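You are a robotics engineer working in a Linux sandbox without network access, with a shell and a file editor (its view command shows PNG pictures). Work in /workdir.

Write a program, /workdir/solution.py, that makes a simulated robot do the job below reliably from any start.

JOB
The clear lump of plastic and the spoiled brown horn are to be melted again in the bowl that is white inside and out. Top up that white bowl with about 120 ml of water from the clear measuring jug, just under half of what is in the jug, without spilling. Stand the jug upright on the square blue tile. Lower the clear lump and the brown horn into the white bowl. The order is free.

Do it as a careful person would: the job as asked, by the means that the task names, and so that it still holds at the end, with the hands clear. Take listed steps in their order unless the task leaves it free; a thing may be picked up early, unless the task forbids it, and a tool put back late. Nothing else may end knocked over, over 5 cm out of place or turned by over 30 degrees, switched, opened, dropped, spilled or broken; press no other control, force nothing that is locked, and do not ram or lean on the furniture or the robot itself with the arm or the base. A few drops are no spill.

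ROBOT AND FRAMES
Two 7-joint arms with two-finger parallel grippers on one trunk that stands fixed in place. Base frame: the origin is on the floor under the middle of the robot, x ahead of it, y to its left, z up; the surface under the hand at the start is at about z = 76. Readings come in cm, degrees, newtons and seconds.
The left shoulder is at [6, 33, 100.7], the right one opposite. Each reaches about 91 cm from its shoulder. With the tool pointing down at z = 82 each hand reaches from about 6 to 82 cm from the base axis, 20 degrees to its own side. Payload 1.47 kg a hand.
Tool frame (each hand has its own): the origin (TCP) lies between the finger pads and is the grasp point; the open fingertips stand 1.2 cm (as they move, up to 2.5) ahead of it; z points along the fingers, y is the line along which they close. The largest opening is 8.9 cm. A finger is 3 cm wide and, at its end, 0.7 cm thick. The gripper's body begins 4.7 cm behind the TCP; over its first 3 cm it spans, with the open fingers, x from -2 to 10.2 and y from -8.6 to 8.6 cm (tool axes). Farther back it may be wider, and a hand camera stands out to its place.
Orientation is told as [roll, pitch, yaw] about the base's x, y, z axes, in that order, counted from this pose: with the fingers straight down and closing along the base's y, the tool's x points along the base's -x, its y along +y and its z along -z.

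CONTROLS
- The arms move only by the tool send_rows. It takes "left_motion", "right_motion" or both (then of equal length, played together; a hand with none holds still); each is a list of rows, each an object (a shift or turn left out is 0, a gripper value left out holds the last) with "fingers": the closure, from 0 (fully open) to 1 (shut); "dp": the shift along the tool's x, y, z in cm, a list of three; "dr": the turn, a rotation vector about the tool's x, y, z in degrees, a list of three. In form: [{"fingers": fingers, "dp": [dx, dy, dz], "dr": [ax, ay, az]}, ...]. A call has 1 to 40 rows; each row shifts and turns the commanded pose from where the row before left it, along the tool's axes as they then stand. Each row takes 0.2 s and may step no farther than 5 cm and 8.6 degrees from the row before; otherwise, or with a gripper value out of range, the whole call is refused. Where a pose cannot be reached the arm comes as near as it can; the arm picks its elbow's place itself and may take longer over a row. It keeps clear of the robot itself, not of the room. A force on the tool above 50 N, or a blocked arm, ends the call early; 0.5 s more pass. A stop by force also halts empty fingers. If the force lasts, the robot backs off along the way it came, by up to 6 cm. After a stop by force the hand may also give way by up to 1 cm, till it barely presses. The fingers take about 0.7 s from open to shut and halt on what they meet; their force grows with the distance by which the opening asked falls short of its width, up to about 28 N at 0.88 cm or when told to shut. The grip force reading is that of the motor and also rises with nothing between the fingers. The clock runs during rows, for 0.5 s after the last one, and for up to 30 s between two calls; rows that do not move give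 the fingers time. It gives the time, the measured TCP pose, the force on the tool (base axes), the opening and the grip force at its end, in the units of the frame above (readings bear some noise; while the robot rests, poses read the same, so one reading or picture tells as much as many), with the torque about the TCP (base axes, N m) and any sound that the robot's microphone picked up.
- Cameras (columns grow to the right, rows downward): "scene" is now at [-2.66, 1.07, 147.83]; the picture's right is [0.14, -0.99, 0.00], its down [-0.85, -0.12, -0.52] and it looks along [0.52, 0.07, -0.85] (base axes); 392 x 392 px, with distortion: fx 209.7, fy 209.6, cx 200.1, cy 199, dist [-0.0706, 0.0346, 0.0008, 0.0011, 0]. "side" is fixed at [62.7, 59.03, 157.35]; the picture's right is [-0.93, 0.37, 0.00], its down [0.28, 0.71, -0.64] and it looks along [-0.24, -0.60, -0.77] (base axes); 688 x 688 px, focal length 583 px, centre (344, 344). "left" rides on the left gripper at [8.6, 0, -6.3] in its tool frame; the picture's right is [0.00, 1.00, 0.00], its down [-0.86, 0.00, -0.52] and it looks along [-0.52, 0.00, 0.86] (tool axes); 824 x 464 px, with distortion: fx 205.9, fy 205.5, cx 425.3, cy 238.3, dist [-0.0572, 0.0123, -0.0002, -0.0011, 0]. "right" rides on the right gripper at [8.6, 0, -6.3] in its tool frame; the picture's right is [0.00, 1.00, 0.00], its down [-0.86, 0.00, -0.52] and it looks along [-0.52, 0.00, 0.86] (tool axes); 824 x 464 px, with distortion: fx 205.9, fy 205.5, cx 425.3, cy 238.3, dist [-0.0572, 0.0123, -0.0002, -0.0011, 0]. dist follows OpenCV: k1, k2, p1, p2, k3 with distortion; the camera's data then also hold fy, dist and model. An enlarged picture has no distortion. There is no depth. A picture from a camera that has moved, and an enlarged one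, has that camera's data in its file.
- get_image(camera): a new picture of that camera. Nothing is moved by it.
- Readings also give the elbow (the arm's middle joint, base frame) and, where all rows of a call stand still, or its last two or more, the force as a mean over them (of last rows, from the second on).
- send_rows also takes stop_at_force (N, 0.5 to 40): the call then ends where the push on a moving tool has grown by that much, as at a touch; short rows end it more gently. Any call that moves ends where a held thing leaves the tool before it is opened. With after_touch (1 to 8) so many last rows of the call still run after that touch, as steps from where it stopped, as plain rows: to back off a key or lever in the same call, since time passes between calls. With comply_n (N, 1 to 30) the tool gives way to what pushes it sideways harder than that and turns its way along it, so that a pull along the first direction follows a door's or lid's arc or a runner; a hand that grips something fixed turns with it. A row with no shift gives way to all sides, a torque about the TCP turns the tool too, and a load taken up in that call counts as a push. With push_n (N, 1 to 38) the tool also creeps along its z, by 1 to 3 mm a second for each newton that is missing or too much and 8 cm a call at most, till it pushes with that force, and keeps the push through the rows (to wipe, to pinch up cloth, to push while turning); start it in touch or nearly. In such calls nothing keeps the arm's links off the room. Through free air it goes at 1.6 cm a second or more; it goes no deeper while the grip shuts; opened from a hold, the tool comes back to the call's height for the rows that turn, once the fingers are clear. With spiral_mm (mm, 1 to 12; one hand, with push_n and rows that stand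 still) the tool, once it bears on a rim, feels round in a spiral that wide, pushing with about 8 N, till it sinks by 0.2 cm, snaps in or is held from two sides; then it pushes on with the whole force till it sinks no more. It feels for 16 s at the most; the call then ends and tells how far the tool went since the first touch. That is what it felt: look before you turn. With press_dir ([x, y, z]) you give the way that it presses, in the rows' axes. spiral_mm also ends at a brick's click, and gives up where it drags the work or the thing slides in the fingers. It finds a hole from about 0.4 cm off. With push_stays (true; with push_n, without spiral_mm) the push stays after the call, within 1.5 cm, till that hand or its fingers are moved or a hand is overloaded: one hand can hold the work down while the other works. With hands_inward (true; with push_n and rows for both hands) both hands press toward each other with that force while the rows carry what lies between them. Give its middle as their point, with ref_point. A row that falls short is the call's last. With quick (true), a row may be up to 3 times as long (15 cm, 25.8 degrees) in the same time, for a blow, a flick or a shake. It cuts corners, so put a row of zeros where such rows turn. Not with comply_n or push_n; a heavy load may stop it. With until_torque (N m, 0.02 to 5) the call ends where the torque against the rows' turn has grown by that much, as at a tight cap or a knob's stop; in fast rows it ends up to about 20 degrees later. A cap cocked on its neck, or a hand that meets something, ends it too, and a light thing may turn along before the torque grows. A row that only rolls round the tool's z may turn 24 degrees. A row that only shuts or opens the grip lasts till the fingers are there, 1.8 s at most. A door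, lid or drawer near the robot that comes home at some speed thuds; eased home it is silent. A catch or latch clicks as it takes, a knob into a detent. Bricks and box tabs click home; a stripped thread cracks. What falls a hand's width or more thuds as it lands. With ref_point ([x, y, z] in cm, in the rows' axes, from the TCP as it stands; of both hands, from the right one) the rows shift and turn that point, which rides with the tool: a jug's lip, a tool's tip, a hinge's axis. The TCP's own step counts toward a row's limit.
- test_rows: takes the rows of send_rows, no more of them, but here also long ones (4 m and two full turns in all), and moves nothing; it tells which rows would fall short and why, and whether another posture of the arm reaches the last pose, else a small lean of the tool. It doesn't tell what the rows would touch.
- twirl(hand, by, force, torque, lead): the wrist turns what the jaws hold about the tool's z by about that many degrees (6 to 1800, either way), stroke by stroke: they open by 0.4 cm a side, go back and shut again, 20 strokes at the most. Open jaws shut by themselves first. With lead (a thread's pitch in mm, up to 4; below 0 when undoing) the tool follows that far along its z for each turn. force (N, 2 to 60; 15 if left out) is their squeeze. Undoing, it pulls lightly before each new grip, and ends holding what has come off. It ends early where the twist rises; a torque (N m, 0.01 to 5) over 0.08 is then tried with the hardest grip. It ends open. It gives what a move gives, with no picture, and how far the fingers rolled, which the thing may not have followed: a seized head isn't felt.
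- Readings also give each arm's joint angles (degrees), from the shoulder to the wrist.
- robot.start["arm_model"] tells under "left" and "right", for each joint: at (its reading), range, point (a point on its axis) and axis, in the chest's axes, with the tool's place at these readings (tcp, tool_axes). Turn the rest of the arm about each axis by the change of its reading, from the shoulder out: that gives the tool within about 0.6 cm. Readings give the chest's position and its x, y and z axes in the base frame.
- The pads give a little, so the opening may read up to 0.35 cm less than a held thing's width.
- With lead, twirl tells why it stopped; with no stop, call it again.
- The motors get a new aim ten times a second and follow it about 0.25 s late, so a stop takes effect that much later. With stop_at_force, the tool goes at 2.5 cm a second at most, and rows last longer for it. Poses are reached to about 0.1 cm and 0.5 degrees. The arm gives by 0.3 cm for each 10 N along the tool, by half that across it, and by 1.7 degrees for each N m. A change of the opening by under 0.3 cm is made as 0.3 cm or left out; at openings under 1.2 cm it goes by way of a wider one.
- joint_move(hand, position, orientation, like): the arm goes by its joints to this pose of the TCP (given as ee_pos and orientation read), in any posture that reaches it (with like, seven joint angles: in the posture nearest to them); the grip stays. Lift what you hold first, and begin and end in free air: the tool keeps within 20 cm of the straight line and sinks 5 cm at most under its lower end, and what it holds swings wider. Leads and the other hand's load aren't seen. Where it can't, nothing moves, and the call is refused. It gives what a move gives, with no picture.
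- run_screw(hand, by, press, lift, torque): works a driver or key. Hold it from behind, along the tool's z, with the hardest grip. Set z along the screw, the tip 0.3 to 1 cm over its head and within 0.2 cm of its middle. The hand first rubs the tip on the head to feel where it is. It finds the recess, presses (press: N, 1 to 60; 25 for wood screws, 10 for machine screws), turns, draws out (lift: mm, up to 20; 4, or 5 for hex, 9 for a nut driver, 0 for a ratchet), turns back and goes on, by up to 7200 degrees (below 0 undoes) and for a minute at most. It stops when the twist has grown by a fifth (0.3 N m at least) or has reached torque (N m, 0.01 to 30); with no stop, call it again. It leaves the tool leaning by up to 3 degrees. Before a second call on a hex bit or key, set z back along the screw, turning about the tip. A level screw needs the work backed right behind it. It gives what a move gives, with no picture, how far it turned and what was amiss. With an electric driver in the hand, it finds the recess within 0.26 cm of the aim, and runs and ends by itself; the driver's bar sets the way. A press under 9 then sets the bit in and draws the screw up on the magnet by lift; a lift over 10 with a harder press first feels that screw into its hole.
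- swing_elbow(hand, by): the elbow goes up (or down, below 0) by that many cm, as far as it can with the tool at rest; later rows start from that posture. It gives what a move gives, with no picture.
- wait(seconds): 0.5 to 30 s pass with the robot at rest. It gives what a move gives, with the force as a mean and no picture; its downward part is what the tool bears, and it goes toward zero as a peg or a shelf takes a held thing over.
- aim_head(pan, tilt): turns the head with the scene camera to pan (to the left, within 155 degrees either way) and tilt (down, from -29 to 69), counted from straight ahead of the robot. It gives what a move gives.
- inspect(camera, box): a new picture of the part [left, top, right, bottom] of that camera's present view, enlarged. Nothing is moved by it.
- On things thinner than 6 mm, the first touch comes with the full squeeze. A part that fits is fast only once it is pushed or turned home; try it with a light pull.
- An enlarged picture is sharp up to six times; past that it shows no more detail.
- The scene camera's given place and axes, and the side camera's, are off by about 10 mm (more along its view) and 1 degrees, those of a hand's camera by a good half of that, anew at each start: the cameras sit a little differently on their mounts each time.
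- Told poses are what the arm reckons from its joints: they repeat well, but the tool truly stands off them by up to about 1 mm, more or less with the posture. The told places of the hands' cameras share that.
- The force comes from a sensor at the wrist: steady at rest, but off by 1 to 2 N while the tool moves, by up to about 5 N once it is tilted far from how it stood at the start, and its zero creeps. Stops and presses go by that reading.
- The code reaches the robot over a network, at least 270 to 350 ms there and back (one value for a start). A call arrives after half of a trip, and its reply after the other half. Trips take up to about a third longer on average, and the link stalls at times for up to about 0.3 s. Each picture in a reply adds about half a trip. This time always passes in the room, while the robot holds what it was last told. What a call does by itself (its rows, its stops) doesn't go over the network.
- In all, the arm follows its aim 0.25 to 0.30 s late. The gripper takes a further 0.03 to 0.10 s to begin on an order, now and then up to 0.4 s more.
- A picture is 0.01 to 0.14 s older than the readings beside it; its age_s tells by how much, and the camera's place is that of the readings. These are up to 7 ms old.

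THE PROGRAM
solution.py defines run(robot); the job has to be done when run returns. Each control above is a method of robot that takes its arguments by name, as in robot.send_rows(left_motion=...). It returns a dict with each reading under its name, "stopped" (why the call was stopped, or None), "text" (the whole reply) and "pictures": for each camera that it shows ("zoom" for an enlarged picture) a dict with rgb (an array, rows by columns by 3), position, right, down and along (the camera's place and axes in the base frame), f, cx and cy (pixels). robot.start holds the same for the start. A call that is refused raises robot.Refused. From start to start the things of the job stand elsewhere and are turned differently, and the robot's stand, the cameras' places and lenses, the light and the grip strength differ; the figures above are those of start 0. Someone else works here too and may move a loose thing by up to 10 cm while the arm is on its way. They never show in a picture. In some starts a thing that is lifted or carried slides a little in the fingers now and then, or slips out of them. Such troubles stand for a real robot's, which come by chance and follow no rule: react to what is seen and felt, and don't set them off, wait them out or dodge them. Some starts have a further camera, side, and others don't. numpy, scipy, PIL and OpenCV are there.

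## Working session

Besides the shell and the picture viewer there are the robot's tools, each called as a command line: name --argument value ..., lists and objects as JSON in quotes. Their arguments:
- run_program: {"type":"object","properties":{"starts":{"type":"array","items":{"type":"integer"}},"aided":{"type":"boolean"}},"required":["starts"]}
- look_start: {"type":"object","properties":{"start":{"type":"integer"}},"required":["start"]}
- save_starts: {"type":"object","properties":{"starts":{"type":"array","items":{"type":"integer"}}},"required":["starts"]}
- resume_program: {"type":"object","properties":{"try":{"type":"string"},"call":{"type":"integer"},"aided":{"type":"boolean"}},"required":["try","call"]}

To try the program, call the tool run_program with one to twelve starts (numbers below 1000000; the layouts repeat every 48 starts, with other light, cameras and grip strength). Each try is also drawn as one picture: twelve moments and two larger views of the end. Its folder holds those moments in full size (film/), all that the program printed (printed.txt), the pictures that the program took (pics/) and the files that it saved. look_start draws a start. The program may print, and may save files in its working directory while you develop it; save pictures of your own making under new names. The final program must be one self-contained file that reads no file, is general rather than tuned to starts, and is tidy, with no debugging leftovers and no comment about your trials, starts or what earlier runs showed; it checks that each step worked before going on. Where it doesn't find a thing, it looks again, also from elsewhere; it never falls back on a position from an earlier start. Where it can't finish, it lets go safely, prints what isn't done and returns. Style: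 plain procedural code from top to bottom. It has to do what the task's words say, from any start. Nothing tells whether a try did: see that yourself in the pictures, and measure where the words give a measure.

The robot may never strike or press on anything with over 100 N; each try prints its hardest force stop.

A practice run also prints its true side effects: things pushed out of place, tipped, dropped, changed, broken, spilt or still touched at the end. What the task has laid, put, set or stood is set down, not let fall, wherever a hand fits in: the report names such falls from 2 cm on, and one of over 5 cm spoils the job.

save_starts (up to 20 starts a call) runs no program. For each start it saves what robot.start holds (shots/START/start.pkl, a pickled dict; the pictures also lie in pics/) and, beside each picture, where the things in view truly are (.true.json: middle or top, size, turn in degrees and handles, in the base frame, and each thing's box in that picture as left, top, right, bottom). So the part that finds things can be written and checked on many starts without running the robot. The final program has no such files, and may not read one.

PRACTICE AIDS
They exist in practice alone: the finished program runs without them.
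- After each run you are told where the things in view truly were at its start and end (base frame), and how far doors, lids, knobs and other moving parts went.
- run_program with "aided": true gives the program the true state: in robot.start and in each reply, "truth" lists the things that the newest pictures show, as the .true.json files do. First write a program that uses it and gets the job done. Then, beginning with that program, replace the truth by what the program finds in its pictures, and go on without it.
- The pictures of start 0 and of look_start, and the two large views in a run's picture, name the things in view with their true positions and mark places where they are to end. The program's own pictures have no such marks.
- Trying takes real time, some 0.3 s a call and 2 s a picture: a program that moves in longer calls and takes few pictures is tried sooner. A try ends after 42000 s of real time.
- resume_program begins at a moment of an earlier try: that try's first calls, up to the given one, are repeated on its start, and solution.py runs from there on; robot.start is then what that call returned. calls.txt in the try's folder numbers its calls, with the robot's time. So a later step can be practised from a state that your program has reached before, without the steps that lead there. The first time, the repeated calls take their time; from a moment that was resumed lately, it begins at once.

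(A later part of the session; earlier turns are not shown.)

```bash
cd /workdir; sed -n 830,1254p dev/main.py
```

```text
    return min(options)[2] + [goal]


# ---------------------------------------------------------------- the lump and the horn

def pinch_poses(world, hand, name):
    """Poses in which the hand can pinch the thing across its length, the best first.

    Leaning fingers get little of the flat lump, so they aren't used on it while the jug may yet make room.
    """
    middle, end = world[name]
    standing = name == 'horn' and apart(middle, end) < 4.4
    ground = TILE_TOP if apart(middle, world['tile']) < TILE_SIDE / 2 + 1.0 else MAT
    leans = (0.0,) if name == 'lump' and world['pours'] == 0 else (0.0, 12.0, -12.0, 22.0, -22.0, 32.0, 42.0)
    options = []
    for skew, flip, lean in itertools.product(range(-90, 90, 10), (0.0, 180.0), leans):
        if standing or abs(skew) <= 20:
            axes = tool_axes(heading(end - middle) + skew + flip, lean)
            tips = FINGERTIP * np.cos(np.radians(lean)) + 1.5 * abs(np.sin(np.radians(lean)))
            pose = (at_height(middle - 1.2 * axes[:, 2], ground + tips + (0.4 if standing else -0.1)), axes)
            options.append((0.1 * abs(lean) + abs(skew) * (0.01 if standing else 0.05)
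                            + 0.02 * max(abs(winding(hand, pose)) - 90.0, 0.0), pose))
    return fitting_poses(hand, options, PINCH_OPENING, obstacles(world, name))


def release_poses(world, name):
    """Poses with the fingertips on the bowl's floor, the lump's left and the horn's right of the middle."""
    options = []
    for skew, lean in itertools.product(range(-120, 121, 30), range(0, 40, 5)):
        side = outward('left', world['bowl']) + skew
        axes = tool_axes(side, lean)
        spot = world['bowl'] + (1.6 if name == 'lump' else -1.6) * toward(side + 90.0)
        options.append((0.1 * lean + 0.02 * abs(skew), (at_height(spot - 1.6 * axes[:, 2], BOWL_FLOOR + 2.0), axes)))
    return fitting_poses('left', options, 4.5, obstacles(world, name, 'bowl'))


def is_pinched(rig, hand, name):
    return PINCHED[name][0] < opening_of(rig, hand) < PINCHED[name][1]


def pinch(rig, world, hand, name, poses, settled):
    """Takes hold of the thing, after a last look unless it is known to have settled; tells whether the fingers got it."""
    middle = world[name][0]
    set_opening(rig, hand, PINCH_OPENING)
    chosen = go_over(rig, hand, poses[:8])
    require(chosen is not None, f"the arm can't get over the {name}")
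    place, axes = poses[chosen]
    if not move(rig, hand, [(place + 9.0 * UP, axes)], 3.0):
        return False
    shape = world[name] if settled else shape_near(rig, world, hand, name, middle, 14.0)
    if shape is None or apart(shape[0], middle) > 1.2:
        world[name] = shape or world[name]
        return False
    if lower_to_touch(rig, hand, place[2]) > place[2] + 0.8:
        return False
    set_opening(rig, hand, 0.0)
    if not is_pinched(rig, hand, name):
        set_opening(rig, hand, PINCH_OPENING)
        return False
    rig['held'] = (hand, name)
    return True


def carry(rig, world, hand, name, goal):
    """Carries the pinched thing to a pose; tells whether it is still in the fingers."""
    arrived = move(rig, hand, low_route(rig, world, hand, name, goal), 3.5)
    world[name] = (pose_of(rig, hand)[0],) * 2
    if not arrived:
        rest(rig, 1.5)
    if opening_of(rig, hand) < EMPTY:
        rig['held'], world[name] = None, None if arrived else world[name]
        return False
    require(arrived, f"the {name} couldn't be carried all the way")
    return True


def set_down(rig, hand, lowest):
    """Lowers the small thing in the hand till it rests, and lets go of it."""
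    lower_to_touch(rig, hand, lowest)
    set_opening(rig, hand, max(opening_of(rig, hand) + 1.3, 3.0))
    rig['held'] = None
    rise(rig, hand)


def lower_into_bowl(rig, world, name):
    """Carries the pinched thing over the bowl, makes sure of the bowl's place, and sets the thing down in it."""
    for _ in range(3):
        poses = release_poses(world, name)
        require(poses, 'the hand has no room at the bowl')
        place, axes = poses[0]
        if not carry(rig, world, 'left', name, (at_height(place, BOWL_RIM + 6.2), axes)):
            return
        white, _ = find_bowls([look(rig, 'left', at_height(world['bowl'], BOWL_RIM), 15.0)], world['bowl'], 11.0)
        require(white, "the white bowl isn't under the hand")
        shifted, world['bowl'] = apart(white[0], world['bowl']), white[0]
        if shifted < 1.0:
            set_down(rig, 'left', place[2])
            return
    raise Trouble("the white bowl doesn't stay in its place")


def bring_nearer(rig, world, name):
    """Sets what the right hand holds down on a free spot that both hands reach."""
    things = obstacles(world, name) + [(world['tile'], 10.0, TILE_TOP)]
    spots = grid(np.array([41.0, -9.0, TABLE]), (8.0, 10.0), 2.0).reshape(-1, 3)
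    spot = max(spots, key=lambda place: min(apart(place, middle) - radius - 0.6 * (top - TABLE) for middle, radius, top in things))
    options = [(0.01 * abs(skew), (at_height(spot, TABLE + FINGERTIP), tool_axes(outward('right', spot) + skew)))
               for skew in range(-150, 151, 30)]
    poses = fitting_poses('right', options, PINCH_OPENING, obstacles(world, name))
    require(poses, 'no spot is free between the hands')
    if carry(rig, world, 'right', name, (poses[0][0] + 4.0 * UP, poses[0][1])):
        set_down(rig, 'right', poses[0][0][2])


def put_in_bowl(rig, world, name):
    """Lowers the lump or the horn into the white bowl; starts afresh if it is missed, moved or lost."""
    before = None
    for _ in range(7):
        locate(rig, world, name)
        settled, before = before is not None and apart(before, world[name][0]) < 0.7, world[name][0]
        left, right = (pinch_poses(world, hand, name) for hand in ('left', 'right'))
        if left:
            require(release_poses(world, name), 'the hand has no room at the bowl')
            if pinch(rig, world, 'left', name, left, settled):
                lower_into_bowl(rig, world, name)
                if world[name] and apart(world[name][0], world['bowl']) < BOWL_RADIUS and seen_in_bowl(rig, world, name):
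                    world['done'].add(name)
                    return
        else:
            far = apart(world[name][0], SHOULDER['left']) > 62.0
            require(right and far, f'the hand has no room round the {name}')
            park(rig, 'left')
            if pinch(rig, world, 'right', name, right, settled):
                bring_nearer(rig, world, name)
            park(rig, 'right')
    raise Trouble(f'the {name} got away too often')


# ---------------------------------------------------------------- the jug

def jug_grip(lean):
    """The tool's pose in the jug's frame: astride the wall, leaning toward the handle."""
    return JUG_HOLD + 0.012 * lean * UP, turn('x', -JUG_FLARE) @ tool_axes(0.0, -lean)


def holding(grip, foot, handle, tilt=0.0):
    """The tool's pose that puts the jug's foot at a place, with the handle at a heading and the jug tilted."""
    axes = turn('z', handle) @ turn('y', -tilt)
    return foot + axes @ grip[0], axes @ grip[1]


def held_jug(grip, pose):
    """The place of the jug's foot and the heading of its handle for a pose of the tool."""
    axes = pose[1] @ grip[1].T
    return pose[0] - axes @ grip[0], heading(axes[:, 1]) - 90.0


def pouring(grip, bowl, handle, tilt):
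    """The tool's pose with the jug's lip low over the bowl and its wall clear of the rim."""
    axes = turn('z', handle) @ turn('y', -tilt)
    hang = (axes @ (JUG_LIP - [-JUG_FOOT, 0.0, 0.0]))[2]
    lowest = np.interp(tilt, [40.0, 55.0], [CARRY, BOWL_RIM + 0.4])
    lip = at_height(bowl + 2.0 * toward(handle), max(BOWL_RIM + 4.0, lowest + hang))
    return holding(grip, lip - axes @ JUG_LIP, handle, tilt)


def tipping(grip, bowl, handle):
    """Poses from upright beside the bowl to a tilt at which nothing runs out yet."""
    early = [drawn_in('left', pouring(grip, bowl, handle, tilt)) for tilt in (0.0, 15.0, 30.0, 42.0)]
    return early + [pouring(grip, bowl, handle, DRY_TILT)]


def carrying(grip, start, wound, goal):
    """Poses on a straight line for the upright jug, from one pose of the tool to another."""
    (foot, handle), (goal_foot, goal_handle) = held_jug(grip, start), held_jug(grip, goal)
    total = turn_needed('left', start, wound, goal)
    total += wrap(goal_handle - handle - total)
    return [holding(grip, foot + part * (goal_foot - foot), handle + part * total)
            for part in np.linspace(0.0, 1.0, int(abs(total) / 30.0) + 2)[1:]]


def room_round(places, things):
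    return min([apart(place, middle) - radius for place in places for middle, radius, top in things if top > TABLE + 3.0]
               + [20.0])


def pour_headings(world, grip):
    """Headings of the handle from which the jug can be poured, the best first."""
    bowl, options = world['bowl'], []
    for skew in range(-140, 141, 10):
        handle = outward('left', bowl) + skew
        reach = stretch('left', [pouring(grip, bowl, handle, tilt) for tilt in (DRY_TILT, 60.0, 76.0)])
        room = room_round([bowl + distance * toward(handle) for distance in (10.0, 16.0)], obstacles(world, 'jug', 'bowl'))
        if reach < WRIST_REACH + 0.7 and room > JUG_RIM + 1.5:
            options.append((max(reach, 62.0) + 0.02 * abs(skew - 120) - 0.2 * min(room, 11.0), handle))
    return [handle for _, handle in sorted(options)]


def stand_headings(world, grip, spot, present):
    """Headings of the handle with which the jug can be stood on a spot, the best first."""
    things, options = obstacles(world, 'jug'), []
    for skew in range(-140, 141, 10):
        handle = outward('left', spot) + skew
        reach = stretch('left', [holding(grip, at_height(spot, CARRY), handle)])
        room = min(room_round([spot], things) - JUG_RIM, room_round([spot + 9.5 * toward(handle)], things) - 2.5)
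        if reach < WRIST_REACH + 0.7 and room > 0.8:
            options.append((max(reach, 62.0) + 0.01 * abs(wrap(handle - present)), handle))
    return [handle for _, handle in sorted(options)]


def take_jug(rig, world):
    """Grips the jug by its rim and lifts it; tells whether that worked."""
    foot, handle = world['jug']
    grips = [grip for grip in map(jug_grip, (0.0, 15.0, 25.0, 35.0))
             if pour_headings(world, grip) and stand_headings(world, grip, world['tile'], handle)]
    require(grips, 'there is no room to pour from the jug and to stand it on the tile')
    set_opening(rig, 'left', JUG_OPENING)
    chosen = go_over(rig, 'left', [holding(grip, foot, handle) for grip in grips])
    require(chosen is not None, "the arm can't get over the jug")
    grip = grips[chosen]
    if not move(rig, 'left', [holding(grip, foot + 5.5 * UP, handle)], 2.0):
        return False
    seen = fit_jug([look(rig, 'left', foot + 11.0 * UP, 11.0)], foot, [handle])
    if seen is None or apart(seen[0], foot) > 0.8 or abs(wrap(seen[1] - handle)) > 8.0:
        return False
    if not move(rig, 'left', [holding(grip, foot, handle)], 0.5, stop_at_force=5.0):
        return False
    if not 0.25 < set_opening(rig, 'left', 0.0) < 1.4:
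        set_opening(rig, 'left', JUG_OPENING)
        return False
    rig['held'], rig['grip'] = ('left', 'jug'), grip
    carry_jug(rig, [holding(grip, at_height(foot, CARRY), handle)], 1.2)
    return True


def carry_jug(rig, poses, step=2.5, swing=6.0):
    require(move(rig, 'left', poses, step, swing), "the jug couldn't be moved as planned")
    require(opening_of(rig, 'left') > 0.15, 'the jug has left the fingers')


def jug_route(rig, plans):
    """The first of some plans (a heading, a pose to carry the jug to, poses to follow) that the arm can do."""
    for handle, goal, rest_of_it in plans:
        way = carrying(rig['grip'], pose_of(rig, 'left'), wound_now(rig, 'left'), goal)
        if reachable(rig, 'left', way + rest_of_it):
            return handle, way
    raise Trouble("the arm can't take the jug there")


def bring_to_bowl(rig, world):
    """Carries the jug to the bowl's side and makes sure of the bowl's place; gives the heading of the handle."""
    grip = rig['grip']
    for _ in range(3):
        bowl, plans = world['bowl'], []
        for handle in pour_headings(world, grip)[:6]:
            poses = tipping(grip, bowl, handle) + [pouring(grip, bowl, handle, tilt) for tilt in (60.0, 76.0)]
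            plans.append((handle, poses[0], poses[1:]))
        handle, way = jug_route(rig, plans)
        carry_jug(rig, way)
        white, _ = find_bowls([look(rig, 'left', at_height(bowl, BOWL_RIM), 18.0)], bowl, 11.0)
        require(white, "the white bowl isn't by the jug")
        if apart(white[0], bowl) < 1.0:
            return handle
        world['bowl'] = white[0]
    raise Trouble("the white bowl doesn't stay in its place")


def tilt_keeping(volume):
    return np.interp(volume, *JUG_KEEPS.T)


def tip_jug(rig, bowl, handle, tilt):
    """Tilts the jug slowly, lets it run out and rights it; gives the tilt that the arm reached."""
    grip = rig['grip']
    poses = tipping(grip, bowl, handle)
    carry_jug(rig, poses[1:], 1.5, 3.0)
    carry_jug(rig, [pouring(grip, bowl, handle, angle) for angle in (60.0, tilt)], 1.0, 0.4)
    rest(rig, 5.5)
    reached = np.degrees(np.arccos((pose_of(rig, 'left')[1] @ grip[1].T)[2, 2]))
    carry_jug(rig, poses[::-1], 1.2, 2.5)
    return reached


def pour(rig, world):
    """Pours in goes, tilting further each time by what the rise in the bowl shows to be lacking.

    Where the bowl's level can't be read, the tilt alone decides, and the amount is left to be read off the jug.
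    """
    handle = bring_to_bowl(rig, world)
    earlier, first_level = world['poured'], bowl_level(rig, world['bowl'])
    full_tilt = tilt_keeping(world['filled'] - POUR_ML)
    tilt = tilt_keeping(world['filled'] - POUR_ML + HELD_BACK_ML)
    if first_level is None:
        tilt = full_tilt + min(0.5 * world['pours'], 1.0)
    world['pours'] += 1
    for _ in range(6):
        world['poured'] = None
        reached = tip_jug(rig, world['bowl'], handle, tilt)
        level = None if first_level is None else bowl_level(rig, world['bowl'])
        if level is None:
            return
        world['poured'] = earlier + BOWL_ML_PER_CM * (level - first_level)
        if world['poured'] > POUR_ML - 7.0:
            return
        tilt = min(reached + min(full_tilt - tilt_keeping(world['filled'] - world['poured']), 3.5), 80.0)
        handle = bring_to_bowl(rig, world)


def bring_over(rig, world, spot):
    """Carries the upright jug over a spot; gives the heading of its handle there."""
    grip = rig['grip']
    present = held_jug(grip, pose_of(rig, 'left'))[1]
    handle, way = jug_route(rig, [(handle, holding(grip, at_height(spot, CARRY), handle), [holding(grip, spot, handle)])
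                                  for handle in stand_headings(world, grip, spot, present)[:6]])
    carry_jug(rig, way)
    return handle


def stand_jug(rig, world, ground):
    """Lowers the upright jug till it stands, and lets go of it."""
    foot, handle = held_jug(rig['grip'], pose_of(rig, 'left'))
    z = holding(rig['grip'], at_height(foot, ground), handle)[0][2]
    shift_height(rig, 'left', z + 3.0, 1.5)
    lower_to_touch(rig, 'left', z - 1.0, 5.0)
    set_opening(rig, 'left', JUG_OPENING)
    rig['held'], world['jug'] = None, (at_height(foot, ground), handle)
    shift_height(rig, 'left', z + 8.0, 2.0)


def stand_on_tile(rig, world):
    for _ in range(3):
        tile = world['tile']
        bring_over(rig, world, tile)
        seen = find_tile([look(rig, 'left', tile, 20.0)], tile, 11.0)
        if seen is None or apart(seen, tile) < 1.0:
            break
        world['tile'] = seen
    stand_jug(rig, world, TILE_TOP)


def pour_and_stand(rig, world):
    """Pours and stands the jug on the tile; checks the amount and the place, and makes up for what falls short."""
    for attempt in range(6):
        study_jug(rig, world)
        if world['pours'] == 0:
            world['filled'] = world['water'] or world['filled']
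        elif world['poured'] is None and world['water']:
            world['poured'] = world['filled'] - world['water']
        require(world['filled'] and world['poured'] is not None, "the level in the jug can't be read")
        world['done'] -= {'water', 'jug'}
        if world['poured'] > POUR_ML - 12.0:
            world['done'].add('water')
        if apart(world['jug'][0], world['tile']) < 2.0:
            world['done'].add('jug')
        if {'water', 'jug'} <= world['done'] or attempt == 5:
            break
        if take_jug(rig, world):
            if 'water' not in world['done']:
                pour(rig, world)
            stand_on_tile(rig, world)


# ---------------------------------------------------------------- the job

def take_stock(rig, world):
    """Surveys the workplace, calibrates the hands' cameras on it, and finds the things of the job."""
    pictures = survey(rig)
    rig['mount'].update(mount_errors(pictures))
    rig['gain'].update({hand: colour_gain([one for one in pictures if one['hand'] == hand]) for hand in SHOULDER})
    pictures = [calibrated(rig, picture['hand'], picture) for picture in pictures]
    for shift in (None, (8.0, -8.0), (-4.0, 10.0)):
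        if shift is not None:
            pictures = survey(rig, shift)
        white, others = find_bowls(pictures, *WORKPLACE)
        tile, jug = find_tile(pictures, *WORKPLACE), spot_jug(pictures, *WORKPLACE, 0.6)
        if white and tile is not None and jug is not None:
            world.update({'bowl': white[0], 'other bowls': others + white[1:], 'tile': tile, 'jug': (jug, 0.0)})
            for name in ('lump', 'horn'):
                world[name] = (likely_shapes(world, name, pictures) + [None])[0]
            study_jug(rig, world)
            world['filled'] = world['water']
            return
    raise Trouble("the white bowl, the tile and the jug can't all be found")


def let_go(rig, world):
    """Puts down whatever is held: the jug upright where it came from, a small thing beneath the hand."""
    if rig['held'] is None:
        return
    hand, name = rig['held']
    if name != 'jug':
        world[name] = (pose_of(rig, hand)[0],) * 2
        set_down(rig, hand, TABLE + FINGERTIP)
        return
    foot, handle = held_jug(rig['grip'], pose_of(rig, hand))
    move(rig, hand, [drawn_in(hand, holding(rig['grip'], at_height(foot, CARRY), handle))], 1.5, 4.0)
    try:
        bring_over(rig, world, world['jug'][0])
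    except (Trouble, rig['robot'].Refused) as trouble:
        print(f"The jug can't go back to its place: {trouble}.")
    stand_jug(rig, world, world['jug'][0][2])


def run(robot):
    rig = {'robot': robot, 'reading': robot.start, 'held': None, 'grip': None,
           'mount': dict.fromkeys([*SHOULDER, HEAD], np.zeros(6)), 'gain': dict.fromkeys([*SHOULDER, HEAD], np.ones(3))}
    world = {'done': set(), 'filled': None, 'water': None, 'poured': 0.0, 'pours': 0}
    try:
        take_stock(rig, world)
        for step in ('lump', 'horn', 'jug') * 3:
            try:
                if step != 'jug' and step not in world['done']:
                    put_in_bowl(rig, world, step)
                elif step == 'jug' and not {'water', 'jug'} <= world['done']:
                    pour_and_stand(rig, world)
            except (Trouble, robot.Refused) as trouble:
                print(f'Leaving the {step} for now: {trouble}.')
                let_go(rig, world)
                park(rig, 'right')
        park(rig, 'left')
    except (Trouble, robot.Refused) as trouble:
        print(f'Giving up: {trouble}.')
    undone = [text for step, text in STEPS.items() if step not in world['done']]
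    print('Not done: ' + '; '.join(undone) + '.' if undone else
          f"Done, with about {world['poured']:.0f} ml poured.")
```

```bash
cd /workdir; cat dev/dbg2.py; cat dev/build.sh; cat dev/show.py; ls runs; ls runs/014* | head -40
```

```text
# ================= development hooks =================
import json as _json, sys as _sys
_LOG, _TRUTH, _G = [], {}, globals()
_NAMES = {'jug': 'measuring jug', 'bowl': 'white bowl', 'tile': 'ceramic tile', 'horn': 'painted horn', 'lump': 'plastic lump'}
_full = open('full.txt', 'w')
def _fmt(a):
    return ' '.join('%.2f' % x if isinstance(x, (float, np.floating)) else str(np.round(x, 1).tolist()).replace(' ', '') if isinstance(x, np.ndarray) else str(x) for x in a)
def note(*a): print(_fmt(a)); detail(*a)
def detail(*a): _full.write(_fmt(a) + '\n'); _full.flush()
def _caller(n=2): return _sys._getframe(n).f_code.co_name
def _true(name):
    t = _TRUTH.get(_NAMES[name])
    if t is None: return None
    c = np.array(t['centre'], float)
    return at_height(c - 1.55 * toward(t['yaw']), c[2] - 7.25) if name == 'jug' else c
def _err(name, p):
    t = _true(name); return '-' if t is None or p is None else '%.1f' % apart(t, p)
def _wrap(f):
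    old = _G[f.__name__[1:]]
    _G[f.__name__[1:]] = lambda *a, **k: f(old, *a, **k)
    return None
def _tilt(rig):
    return None if not rig['held'] or rig['held'][1] != 'jug' else float(np.degrees(np.arccos(min((pose_of(rig, 'left')[1] @ rig['grip'][1].T)[2, 2], 1))))
class _Spy:
    def __init__(s, r): s._r = r; s.n = 0
    def __getattr__(s, k):
        v = getattr(s._r, k)
        if k in ('start', 'Refused'): return v
        def call(**kw):
            s.n += 1
            try: reply = v(**kw)
            except s._r.Refused as e: note('REFUSED', k, str(e)[:120]); raise
            if k == 'inspect':
                s.truth = {t['name']: {a: b for a, b in t.items() if a != 'box'} for t in reply.get('truth', []) if 'centre' in t and t['name'] in _NAMES.values()}
                _TRUTH.update(s.truth)
            if k == 'test_rows' and 'would fall short' in reply['text']: detail('  test', _caller(3), reply['text'][:200])
            if k == 'joint_move': detail(k, s.n, np.array(kw['position']), np.array(reply['left_ee_pos']), np.array(reply['left_joint angles']), reply['stopped'])
            return reply
        return call
@_wrap
def _look(old, rig, hand, middle, radius):
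    pic = old(rig, hand, middle, radius); p, R = pose_of(rig, 'left' if hand == HEAD else hand)
    _LOG.append(dict(hand=hand, tag=_caller(3).replace('<listcomp>', 'survey'), truth=rig['robot'].truth, p=p.tolist(), R=R.tolist(), middle=np.asarray(middle).tolist(),
                     t=rig['reading']['t'], tilt=_tilt(rig), mount=rig['mount'][hand].tolist(), gain=rig['gain'][hand].tolist(), call=rig['robot'].n))
    _json.dump(_LOG, open('log.json', 'w')); detail('  look', len(_LOG), _LOG[-1]['tag'], 'call', rig['robot'].n)
    return pic
@_wrap
def _move(old, rig, hand, poses, *a, **k):
    ok = old(rig, hand, poses, *a, **k); r = rig['reading']; who = _caller(3)
    detail('  move', rig['robot'].n, who, hand[0], ok, np.array(r[hand + '_ee_pos']), np.round(r[hand + '_joint angles']).astype(int), 'w', r[hand + '_gripper_width'])
    if not ok and not (r['stopped'] and 'as was asked' in r['stopped']):
        note('SHORT', rig['robot'].n, who, hand, (r['stopped'] or '')[:80], np.array(r[hand + '_ee_pos']), poses[-1][0], np.round(r[hand + '_joint angles']).astype(int))
    return ok
@_wrap
def _take_stock(old, rig, world):
    old(rig, world)
    detail('stock', *[n + ' ' + _err(n, world[n] and world[n][0]) for n in ('horn', 'lump')], 'bowl', _err('bowl', world['bowl']), 'tile', _err('tile', world['tile']), len(world['other bowls']), rig['mount']['left'], rig['mount']['right'])
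@_wrap
def _study_jug(old, rig, world):
    n = len(_LOG); old(rig, world); t = _TRUTH.get('measuring jug')
    note('jug: err', _err('jug', world['jug'][0]), t and round(wrap(world['jug'][1] - t['yaw']), 1), 'water', world['water'], 'gone', world['filled'] and world['water'] and world['filled'] - world['water'], 'off tile', apart(world['jug'][0], world['tile']), 'pics', len(_LOG) - n)
@_wrap
def _pinch(old, rig, world, hand, name, poses, settled):
    m = world[name][0]; ok = old(rig, world, hand, name, poses, settled); p, R = pose_of(rig, hand)
    note('pinch', name, hand[0], ok, 'at', m[:2], 'err', _err(name, m), 'z', p[2], 'lean', round(np.degrees(np.arccos(min(-R[2, 2], 1)))), 'w', opening_of(rig, hand))
    return ok
@_wrap
def _lower_to_touch(old, rig, hand, z, *a):
    got = old(rig, hand, z, *a)
    if _caller(3) != 'pinch': note('  touch', _caller(3), got - z, 'w', opening_of(rig, hand))
    return got
@_wrap
def _seen_in_bowl(old, rig, world, name):
    ok = old(rig, world, name)
    if not ok: note('NOT SEEN in bowl', name, _err(name, world['bowl']))
    return ok
@_wrap
def _tip_jug(old, rig, bowl, handle, tilt):
    got = old(rig, bowl, handle, tilt); note('  tip', tilt, got); return got
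@_wrap
def _bowl_level(old, rig, bowl):
    z = old(rig, bowl); more = []
    for wait in _EXTRA:
        rest(rig, wait); more.append(old(rig, bowl))
    note('  level', z, *more); return z
_EXTRA = ()
@_wrap
def _fit_jug(old, pictures, foot, handles):
    r = old(pictures, foot, handles)
    if len(pictures) == 1: detail('jug check', r and apart(r[0], foot), r and wrap(r[1] - handles[0]))
    if r is None: note('NO jug fit', len(pictures))
    return r
@_wrap
def _find_bowls(old, pictures, near, half):
    r = old(pictures, near, half)
    if len(pictures) == 1 and pictures[0]['hand'] != HEAD: (detail if r[0] and apart(r[0][0], near) < 1 else note)('bowl check', [round(apart(b, near), 2) for b in r[0]], [_err('bowl', b) for b in r[0]])
    return r
@_wrap
def _find_tile(old, pictures, near, half):
    r = old(pictures, near, half)
    if len(pictures) == 1: (detail if r is not None and apart(r, near) < 1 else note)('tile check', r is not None and apart(r, near), _err('tile', r))
    return r
@_wrap
def _run(old, robot):
    spy = _Spy(robot); old(spy); note('calls', spy.n, 'pics', len(_LOG))
_hooked = run
def run(robot): _hooked(robot)
cd /workdir/dev && cat main.py dbg2.py > ../solution.py
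import sys
from data import *
# show.py tag cols width run-prefix...
tag,cols,w=sys.argv[1].split(','),int(sys.argv[2]),int(sys.argv[3])
ims=[]
for r in runs(*sys.argv[4:]):
    for k,e in enumerate(entries(r)):
        if e['tag'] in tag or str(k+1) in tag:
            im=np.array(Image.open(e['file']).convert('RGB')); s=w/max(im.shape[:2])
            im=cv2.resize(im,None,fx=s,fy=s,interpolation=cv2.INTER_AREA)
            cv2.putText(im,r.split('/')[-1].replace('start','')+' #%d'%(k+1),(3,14),0,.5,(255,0,0),1); ims.append(im)
sheet(ims,cols)
003_start2
004_start20
005_start3
006_start14
006_start3
007_start20
008_start1
008_start8
009_start0
009_start16
010_start10
010_start12
010_start15
010_start18
010_start21
010_start27
010_start4
010_start9
011_start0
011_start9
012_start12
012_start15
012_start16
012_start21
012_start27
012_start4
013_start16
013_start21
013_start27
013_start4
014_start0
014_start30
014_start33
014_start4
runs/014_start0:
calls.txt
film
film.png
full.txt
log.json
pics
printed.txt
solution.py

runs/014_start30:
calls.txt
film
film.png
full.txt
log.json
pics
printed.txt
solution.py

runs/014_start33:
calls.txt
film
film.png
full.txt
log.json
pics
printed.txt
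solution.py

runs/014_start4:
calls.txt
film
film.png
full.txt
log.json
pics
printed.txt
solution.py
```

```bash
cd /workdir; cat runs/014_start0/printed.txt; echo; cat runs/014_start30/printed.txt; echo; cat runs/014_start30/full.txt | head -90; cat runs/014_start4/printed.txt runs/014_start33/printed.txt
```

```text
jug: err 0.2 1.20 water 252.76 gone None off tile 49.25 pics 3
pinch lump l True at [41.5,4.9] err 0.1 z 78.61 lean 0 w 0.64
  touch set_down 0.73 w 0.37
pinch horn l True at [39.4,-11.9] err 0.5 z 79.08 lean 0 w 3.20
  touch set_down 1.96 w 3.08
jug: err 0.2 1.20 water 255.97 gone -3.21 off tile 49.25 pics 3
  level 2.62 2.62 2.62
  tip 68.55 68.80
  level 3.21 3.21 3.21
  tip 71.50 71.50
  level 3.24 3.24 3.24
  tip 73.89 74.30
  level 3.70 3.70 3.70
  touch stand_jug 2.41 w 0.53
jug: err 0.2 0.80 water 113.10 gone 142.87 off tile 0.16 pics 3
Done, with about 152 ml poured.
calls 124 pics 39

jug: err 0.2 0.50 water 247.96 gone None off tile 46.87 pics 3
pinch lump l True at [41.5,0.1] err 0.1 z 78.66 lean 0 w 0.60
  touch set_down 0.69 w 0.48
Leaving the horn for now: the horn is nowhere to be seen.
jug: err 0.2 0.50 water 247.96 gone 0.00 off tile 46.90 pics 3
  level None None None
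  tip 70.18 70.60
  touch stand_jug 0.97 w 0.60
SHORT 110 put_camera left  [25.7,-25.0,104.2] [21.0,-25.7,106.7] [45,34,43,66,-23,87,47]
jug: err 0.3 0.80 water 125.41 gone 122.55 off tile 0.38 pics 3
pinch horn r True at [51.0,-33.2] err 0.5 z 79.09 lean 22 w 3.19
  touch set_down 1.57 w 3.04
pinch horn l True at [33.8,0.7] err 0.3 z 79.17 lean 0 w 3.19
  touch set_down 3.83 w 1.63
Done, with about 123 ml poured.
calls 187 pics 66

  move 1 put_camera r True [38.0,-27.9,113.6] [52,-34,-29,115,-15,95,-134] w 8.88
  look 1 survey call 2
  move 3 put_camera r True [47.0,-28.0,111.7] [26,-12,-16,105,-4,87,-10] w 8.88
  look 2 survey call 4
  move 5 park r True [30.1,-57.9,112.0] [4,-32,-35,115,-18,93,6] w 8.88
  move 6 put_camera l True [36.4,18.5,113.7] [88,-39,-39,112,-24,99,-118] w 8.88
joint_move 7 [36.4,18.5,113.7] [36.4,18.5,113.7] [35.8,-26.0,-7.3,113.6,-3.4,92.0,-140.5] None
  look 3 survey call 8
  look 4 survey call 9
  move 10 put_camera l True [53.4,15.0,111.8] [20,7,0,84,0,89,21] w 8.88
  look 5 survey call 11
  move 12 put_camera l True [25.6,3.8,106.5] [35,-26,17,125,7,80,24] w 8.88
  look 6 study_jug call 13
  move 14 put_camera l True [33.5,19.8,106.7] [29,-34,-2,131,-1,83,1] w 8.88
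  look 7 study_jug call 15
  move 16 put_camera l True [41.2,36.2,106.7] [21,-26,-21,124,-9,81,-22] w 8.88
  look 8 study_jug call 17
jug: err 0.2 0.50 water 247.96 gone None off tile 46.87 pics 3
stock horn 0.6 lump 0.1 bowl 0.3 tile 0.2 1 [-0.3,0.2,0.5,-0.4,0.1,0.2] [-0.0,-0.1,-0.3,0.1,0.1,-0.9]
  move 18 put_camera l True [35.4,5.9,101.7] [38,-15,4,124,1,71,-1] w 8.88
  look 9 shape_near call 19
  move 22 go_over l True [41.5,0.0,97.1] [36,3,7,113,0,64,32] w 6.00
  move 23 pinch l True [41.5,0.1,87.6] [36,9,7,122,-2,49,32] w 6.00
  look 10 shape_near call 24
  move 25 shift_height l True [41.5,0.1,78.6] [39,19,4,125,-3,35,33] w 6.00
pinch lump l True at [41.5,0.1] err 0.1 z 78.66 lean 0 w 0.60
  move 27 carry l True [75.3,22.5,88.6] [10,49,-2,60,2,66,-2] w 0.53
  look 11 lower_into_bowl call 28
bowl check [0.45] ['0.2']
  move 29 shift_height l False [75.4,22.4,79.8] [10,54,-2,65,2,56,-3] w 0.48
  touch set_down 0.69 w 0.48
  move 31 rise l True [71.8,22.8,97.1] [10,37,-2,66,2,72,-2] w 2.95
  move 32 put_camera l True [67.1,22.2,101.6] [12,31,-2,67,1,82,0] w 2.95
  look 12 seen_in_bowl call 33
  move 35 put_camera l True [41.3,-19.1,101.7] [45,34,17,63,-10,84,5] w 0.00
  look 13 shape_near call 36
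  move 37 park l True [48.0,45.0,110.1] [3,-8,-17,104,-2,84,2] w 0.00
  move 38 put_camera r True [38.1,-28.0,113.7] [70,-40,-37,114,-23,99,-124] w 8.88
  look 14 survey call 39
  move 40 put_camera r True [46.8,-27.8,111.6] [41,-14,-28,105,-7,87,-7] w 8.88
  look 15 survey call 41
  move 42 park r True [30.1,-58.1,112.1] [16,-37,-41,114,-24,95,12] w 8.88
  move 43 put_camera l True [36.5,18.4,113.7] [45,-26,-14,113,-6,92,-138] w 0.00
  look 16 survey call 44
  look 17 survey call 45
  move 46 put_camera l True [53.5,15.1,111.5] [28,7,-8,84,1,89,20] w 0.00
  look 18 survey call 47
  move 48 put_camera l True [41.1,-19.2,101.9] [51,33,8,63,-4,84,2] w 0.00
  look 19 shape_near call 49
  move 50 park l True [48.0,45.1,110.0] [14,-9,-28,103,-4,84,3] w 0.00
  move 51 put_camera r True [46.1,-36.1,113.7] [89,-44,-57,100,-37,105,-130] w 8.88
  look 20 survey call 52
  move 53 put_camera r True [54.9,-36.0,111.7] [108,-12,-102,88,-12,89,-15] w 8.88
  look 21 survey call 54
  move 55 park r True [29.9,-58.0,111.9] [89,30,-149,115,16,92,-40] w 8.88
  move 56 put_camera l True [44.5,10.4,113.5] [48,-5,-17,95,-2,90,-138] w 0.00
  look 22 survey call 57
  look 23 survey call 58
  move 59 put_camera l True [58.2,8.4,111.6] [44,27,-30,60,13,97,18] w 0.00
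joint_move 60 [58.2,8.4,111.6] [58.2,8.4,111.6] [25.0,24.4,0.1,60.0,0.3,95.8,24.9] None
  look 24 survey call 61
  move 62 put_camera l True [41.0,-18.8,101.7] [46,33,16,64,-8,84,4] w 0.00
  look 25 shape_near call 63
  move 64 park l True [48.1,44.9,110.1] [4,-8,-18,103,-2,84,2] w 0.00
  move 65 put_camera r True [34.2,-17.9,113.9] [156,38,-147,114,20,98,-154] w 8.88
  look 26 survey call 66
  move 67 put_camera r True [42.9,-18.0,111.8] [110,47,-124,104,39,103,-34] w 8.88
  look 27 survey call 68
  move 69 park r True [30.0,-58.0,111.9] [79,34,-143,115,20,94,-19] w 8.88
  move 70 put_camera l True [32.4,28.4,113.6] [46,-42,-20,122,-14,99,-142] w 0.00
  look 28 survey call 71
  look 29 survey call 72
  move 73 put_camera l True [49.4,24.9,111.7] [16,-6,-5,99,0,87,11] w 0.00
  look 30 survey call 74
  move 75 put_camera l True [41.1,-18.8,101.5] [46,33,16,64,-9,84,4] w 0.00
  look 31 shape_near call 76
  move 77 put_camera l True [25.9,3.6,106.7] [39,-25,13,124,6,80,25] w 0.00
  look 32 study_jug call 78
  move 79 put_camera l True [33.5,19.9,106.6] [32,-34,-5,131,-3,83,3] w 0.00
  look 33 study_jug call 80
  move 81 put_camera l True [41.3,36.1,106.7] [25,-27,-23,124,-10,81,-20] w 0.00
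  look 34 study_jug call 82
jug: err 0.2 0.50 water 247.96 gone 0.00 off tile 46.90 pics 3
  move 85 go_over l True [31.6,15.3,97.6] [2,-38,29,145,16,69,148] w 4.20
  move 86 take_jug l True [31.4,15.3,94.1] [2,-36,32,149,17,63,148] w 4.20
  look 35 take_jug call 87
jug check 0.10 0.38
  move 88 take_jug l True [31.4,15.3,88.5] [2,-32,35,156,19,51,149] w 4.20
  move 90 carry_jug l True [31.4,15.4,98.0] [2,-38,28,144,16,70,148] w 0.60
  move 92 carry_jug l True [71.2,31.4,98.2] [-8,36,14,67,-7,75,65] w 0.60
jug: err 0.0 -0.10 water 257.57 gone None off tile 69.82 pics 3
pinch lump l True at [41.4,5.0] err 0.1 z 78.69 lean 0 w 0.70
  touch set_down 0.75 w 0.38
pinch horn l True at [28.6,-18.2] err 0.3 z 79.14 lean 0 w 3.20
SHORT 45 carry left stopped in row 17 (left hand): the held thing left the tool; the commanded pose  [48.6,-0.1,82.0] [58.7,21.0,88.6] [34,24,4,111,-2,45,-32]
pinch horn l True at [49.5,-2.9] err 0.6 z 78.98 lean 0 w 3.26
  touch set_down 1.77 w 3.23
jug: err 0.1 -0.10 water 259.18 gone -1.61 off tile 69.82 pics 3
  level 2.70 2.70 2.70
  tip 68.32 68.50
  level 3.44 3.43 3.44
  tip 69.65 69.60
  level 3.56 3.57 3.57
  touch stand_jug 1.54 w 0.61
jug: err 0.0 1.00 water 134.68 gone 124.50 off tile 0.05 pics 3
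Done, with about 121 ml poured.
calls 122 pics 37
jug: err 0.2 -1.00 water 249.56 gone None off tile 47.13 pics 3
pinch lump l True at [36.5,-5.1] err 0.1 z 78.67 lean 0 w 0.72
  touch set_down 0.74 w 0.42
pinch horn l True at [22.1,-24.9] err 0.3 z 79.08 lean 0 w 3.23
  touch set_down 1.85 w 3.23
jug: err 0.3 0.00 water 257.57 gone -8.02 off tile 47.20 pics 3
  level 2.60 2.61 2.61
  tip 68.43 68.10
  level 3.28 3.28 3.29
  tip 69.87 69.80
  level 3.45 3.45 3.45
  touch stand_jug 0.78 w 0.61
jug: err 0.1 -1.20 water 119.25 gone 138.32 off tile 0.25 pics 3
Done, with about 120 ml poured.
calls 112 pics 35
```

```bash
cd /workdir; grep -n "tip\|level\|look" runs/014_start0/full.txt | tail -40; cat dev/data.py dev/off.py
```

```text
15:  look 7 study_jug call 15
18:  look 8 study_jug call 18
23:  look 9 shape_near call 21
26:  look 10 shape_near call 26
30:  look 11 lower_into_bowl call 30
36:  look 12 seen_in_bowl call 35
38:  look 13 shape_near call 38
41:  look 14 shape_near call 43
45:  look 15 lower_into_bowl call 47
51:  look 16 seen_in_bowl call 52
53:  look 17 study_jug call 54
55:  look 18 study_jug call 56
57:  look 19 study_jug call 58
61:  look 20 take_jug call 63
66:  look 21 bring_to_bowl call 69
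68:  look 22 bowl_level call 70
69:  look 23 bowl_level call 72
70:  look 24 bowl_level call 74
71:  level 2.62 2.62 2.62
75:  tip 68.55 68.80
76:  look 25 bowl_level call 79
77:  look 26 bowl_level call 81
78:  look 27 bowl_level call 83
79:  level 3.21 3.21 3.21
81:  look 28 bring_to_bowl call 86
86:  tip 71.50 71.50
87:  look 29 bowl_level call 92
88:  look 30 bowl_level call 94
89:  look 31 bowl_level call 96
90:  level 3.24 3.24 3.24
92:  look 32 bring_to_bowl call 99
97:  tip 73.89 74.30
98:  look 33 bowl_level call 105
99:  look 34 bowl_level call 107
100:  look 35 bowl_level call 109
101:  level 3.70 3.70 3.70
103:  look 36 stand_on_tile call 112
111:  look 37 study_jug call 119
113:  look 38 study_jug call 121
115:  look 39 study_jug call 123
import sys,json,glob,os,pickle
import numpy as np, cv2
from PIL import Image
def loadpic(f):
    f=f.replace('.png','').replace('.json','')
    p=json.load(open(f+'.json'))
    p={k:(np.array(v,float) if isinstance(v,list) else v) for k,v in p.items()}
    p['rgb']=np.array(Image.open(f+'.png').convert('RGB')); p['file']=f; return p
def entries(run):
    log=json.load(open(run+'/log.json'))
    Z=sorted(glob.glob(run+'/pics/*zoom.png'),key=lambda f:int(os.path.basename(f).split('_')[0]))
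    N=sorted([f for f in glob.glob(run+'/pics/*.png') if 'zoom' not in f and '/000_' not in f],key=lambda f:int(os.path.basename(f).split('_')[0]))
    for e in log:
        e['file']=(N if e['tag'].startswith('N:') else Z).pop(0); e['run']=run
    return log
def runs(*pre):
    return [r for p in pre for r in sorted(glob.glob(f'/workdir/runs/{p}*'))]
def save(im,f='/tmp/a.png'): Image.fromarray(np.clip(im,0,255).astype(np.uint8)).save(f)
def sheet(ims,cols,f='/tmp/a.png',w=None):
    ims=[np.dstack([i]*3) if i.ndim==2 else i for i in ims]
    if w: ims=[cv2.resize(np.clip(i,0,255).astype(np.uint8),(w,int(i.shape[0]*w/i.shape[1])),interpolation=cv2.INTER_AREA) for i in ims]
    H=max(i.shape[0] for i in ims); W=max(i.shape[1] for i in ims)
    M=np.zeros((H*((len(ims)+cols-1)//cols),W*cols,3))
    for k,i in enumerate(ims): M[k//cols*H:k//cols*H+i.shape[0],k%cols*W:k%cols*W+i.shape[1]]=i
    save(M,f)
def source(*parts):
    g={}
    exec(compile(''.join(open(f'/workdir/dev/{p}.py').read() for p in parts),'src','exec'),g); return g
def setup(*parts):
    g=source('p1_base','dbg','p2_cam',*parts)
    M=json.load(open('/workdir/dev/mounts.json')) 
    def pic(e):
        m=M[e['run']][e['hand']] if e['run'] in M else e['mount']
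        return g['corrected'](loadpic(e['file']),np.array(m))
    def T(e,name):
        t=e['truth'].get(name)
        if t is None: return None
        c=np.array(t['centre'],float)
        if name=='measuring jug': return g['at_height'](c-1.55*g['toward'](t['yaw']),c[2]-7.25),t['yaw']
        return c
    g['pic']=pic; g['T']=T
    return g
def chart(x,ys,title='',lo=0,hi=1,w=300,h=170):
    im=np.full((h,w,3),255,np.uint8); cols=[(200,0,0),(0,150,0),(0,0,220),(200,120,0),(150,0,150),(0,150,150)]
    for k,y in enumerate(ys):
        p=np.column_stack([(x-x[0])/(x[-1]-x[0])*(w-1),(hi-y)/(hi-lo)*(h-1)]).astype(np.int32)
        last=k==len(ys)-1
        cv2.polylines(im,[p],False,(0,0,0) if last else cols[k%6],2 if last else 1,cv2.LINE_AA)
    for t in range(int(np.ceil(x[0])),int(x[-1])+1):
        u=int((t-x[0])/(x[-1]-x[0])*(w-1)); cv2.line(im,(u,h-8),(u,h),(0,0,0))
    cv2.putText(im,title,(3,12),0,.4,(0,0,0)); cv2.rectangle(im,(0,0),(w-1,h-1),(128,128,128)); return im
from data import *
import importlib, main as M
from main import *
def pic(e):
    p=loadpic(e['file']); rig={'gain':{e['hand']:np.array(e['gain'])},'mount':{e['hand']:np.array(e['mount'])}}
    return calibrated(rig,e['hand'],p)
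def T(e,name):
    t=e['truth'].get(name)
    if t is None: return None
    c=np.array(t['centre'],float)
    if name=='measuring jug': return at_height(c-1.55*toward(t['yaw']),c[2]-7.25),t['yaw']
    return c
```

```bash
cd /workdir/dev; python3 show.py 22,25,29,33,21,28,32 4 420 014_start0; cat t_b.py; cat t_b2.py
```

```text
from off import *
import sys
def scan(p,mid,levels,slope=0.17,r0=7.2):
    away=heading(mid-p['position'])
    shade=np.log(cv2.GaussianBlur(p['rgb'][...,0].astype(np.float32),(0,0),0.8)+10)
    arcs=np.array([ring(r0-slope*(BOWL_RIM-z),z-MAT,40,away-65,away+45) for z in levels])+mid
    prof=sample(shade,project(p,arcs))[0]
    d=np.gradient(prof,levels,axis=0)
    return np.tanh(d/0.8).mean(1), outline_fit(with_edges([p],mid,0.05),[arcs])
ims=[]
for r in runs(*sys.argv[1:]):
    P=[e for e in entries(r) if e['tag']=='pour']; t=T(P[0],'white bowl')
    levels=np.arange(77.3,81.8,0.01); ys=[];zs=[]
    for e in (P[0],P[1],P[-2],P[-1]):
        p=pic(e); w,o=find_bowls([p],t,6.0); 
        if e is P[0]: mid=(w+o)[0]
        a,b=scan(p,mid,levels); ys.append(a); zs.append(b)
        print(r[-11:],len(w),len(o),np.round((w+o)[0]-t,2)[:2] if w+o else None,'z',round(levels[a.argmax()],2),round(a.max(),2),'|',round(levels[b.argmax()],2),round(b.max(),2))
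    ims+=[chart(levels,ys,r[-11:],-0.5,1,340,200),chart(levels,zs,r[-11:],-0.2,1.3,340,200)]
sheet(ims,4)
from off import *
from scipy.optimize import least_squares
import sys
def edge_pts(p,mid,r,z,a0,a1,sign,span=0.45,n=60):
    # radial search for strongest signed edge of red channel on plane z
    shade=np.log(cv2.GaussianBlur(p['rgb'][...,0].astype(np.float32),(0,0),0.8)+10)
    rs=np.arange(r-span,r+span,0.01)
    arcs=np.array([ring(q,z-mid[2],n,a0,a1) for q in rs])+mid; px=project(p,arcs)
    prof,ins=sample(shade,px); d=sign*np.gradient(prof,rs,axis=0); k=d.argmax(0); j=np.arange(n+1)
    ok=(d[k,j]>0.5)&(k>2)&(k<len(rs)-3)&ins.all(0)
    return px[k,j][ok]
def circ(xy):
    f=lambda q:np.hypot(*(xy-q[:2]).T)-q[2]
    s=least_squares(f,[*xy.mean(0),6.7],loss='cauchy',f_scale=0.03); return s.x,np.median(np.abs(s.fun))
for r in runs(*sys.argv[1:]):
    for k,e in enumerate(entries(r)):
        if e['tag']!='seen_in_bowl': continue
        p=pic(e); t=T(e,'white bowl'); w,_=find_bowls([p],t,3.0); mid=w[0]
        rim=edge_pts(p,mid,7.55,82.4,0,360,-1); c,res=circ(back_project(p,rim,82.4)[:,:2]); mid=np.array([*c[:2],MAT])
        s=[]
        for z in (78.9,79.7):
            pts=edge_pts(p,mid,6.65,z,0,360,1,0.4)
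            if len(pts)>20: q,res2=circ(back_project(p,pts,z)[:,:2]); s.append((z,len(pts),round(q[2],3),round(apart(q,c),2),round(res2,3)))
        print(r[-11:],k+1,'rim',round(c[2],3),round(res,3),*[tuple(map(float,x)) for x in s])
```

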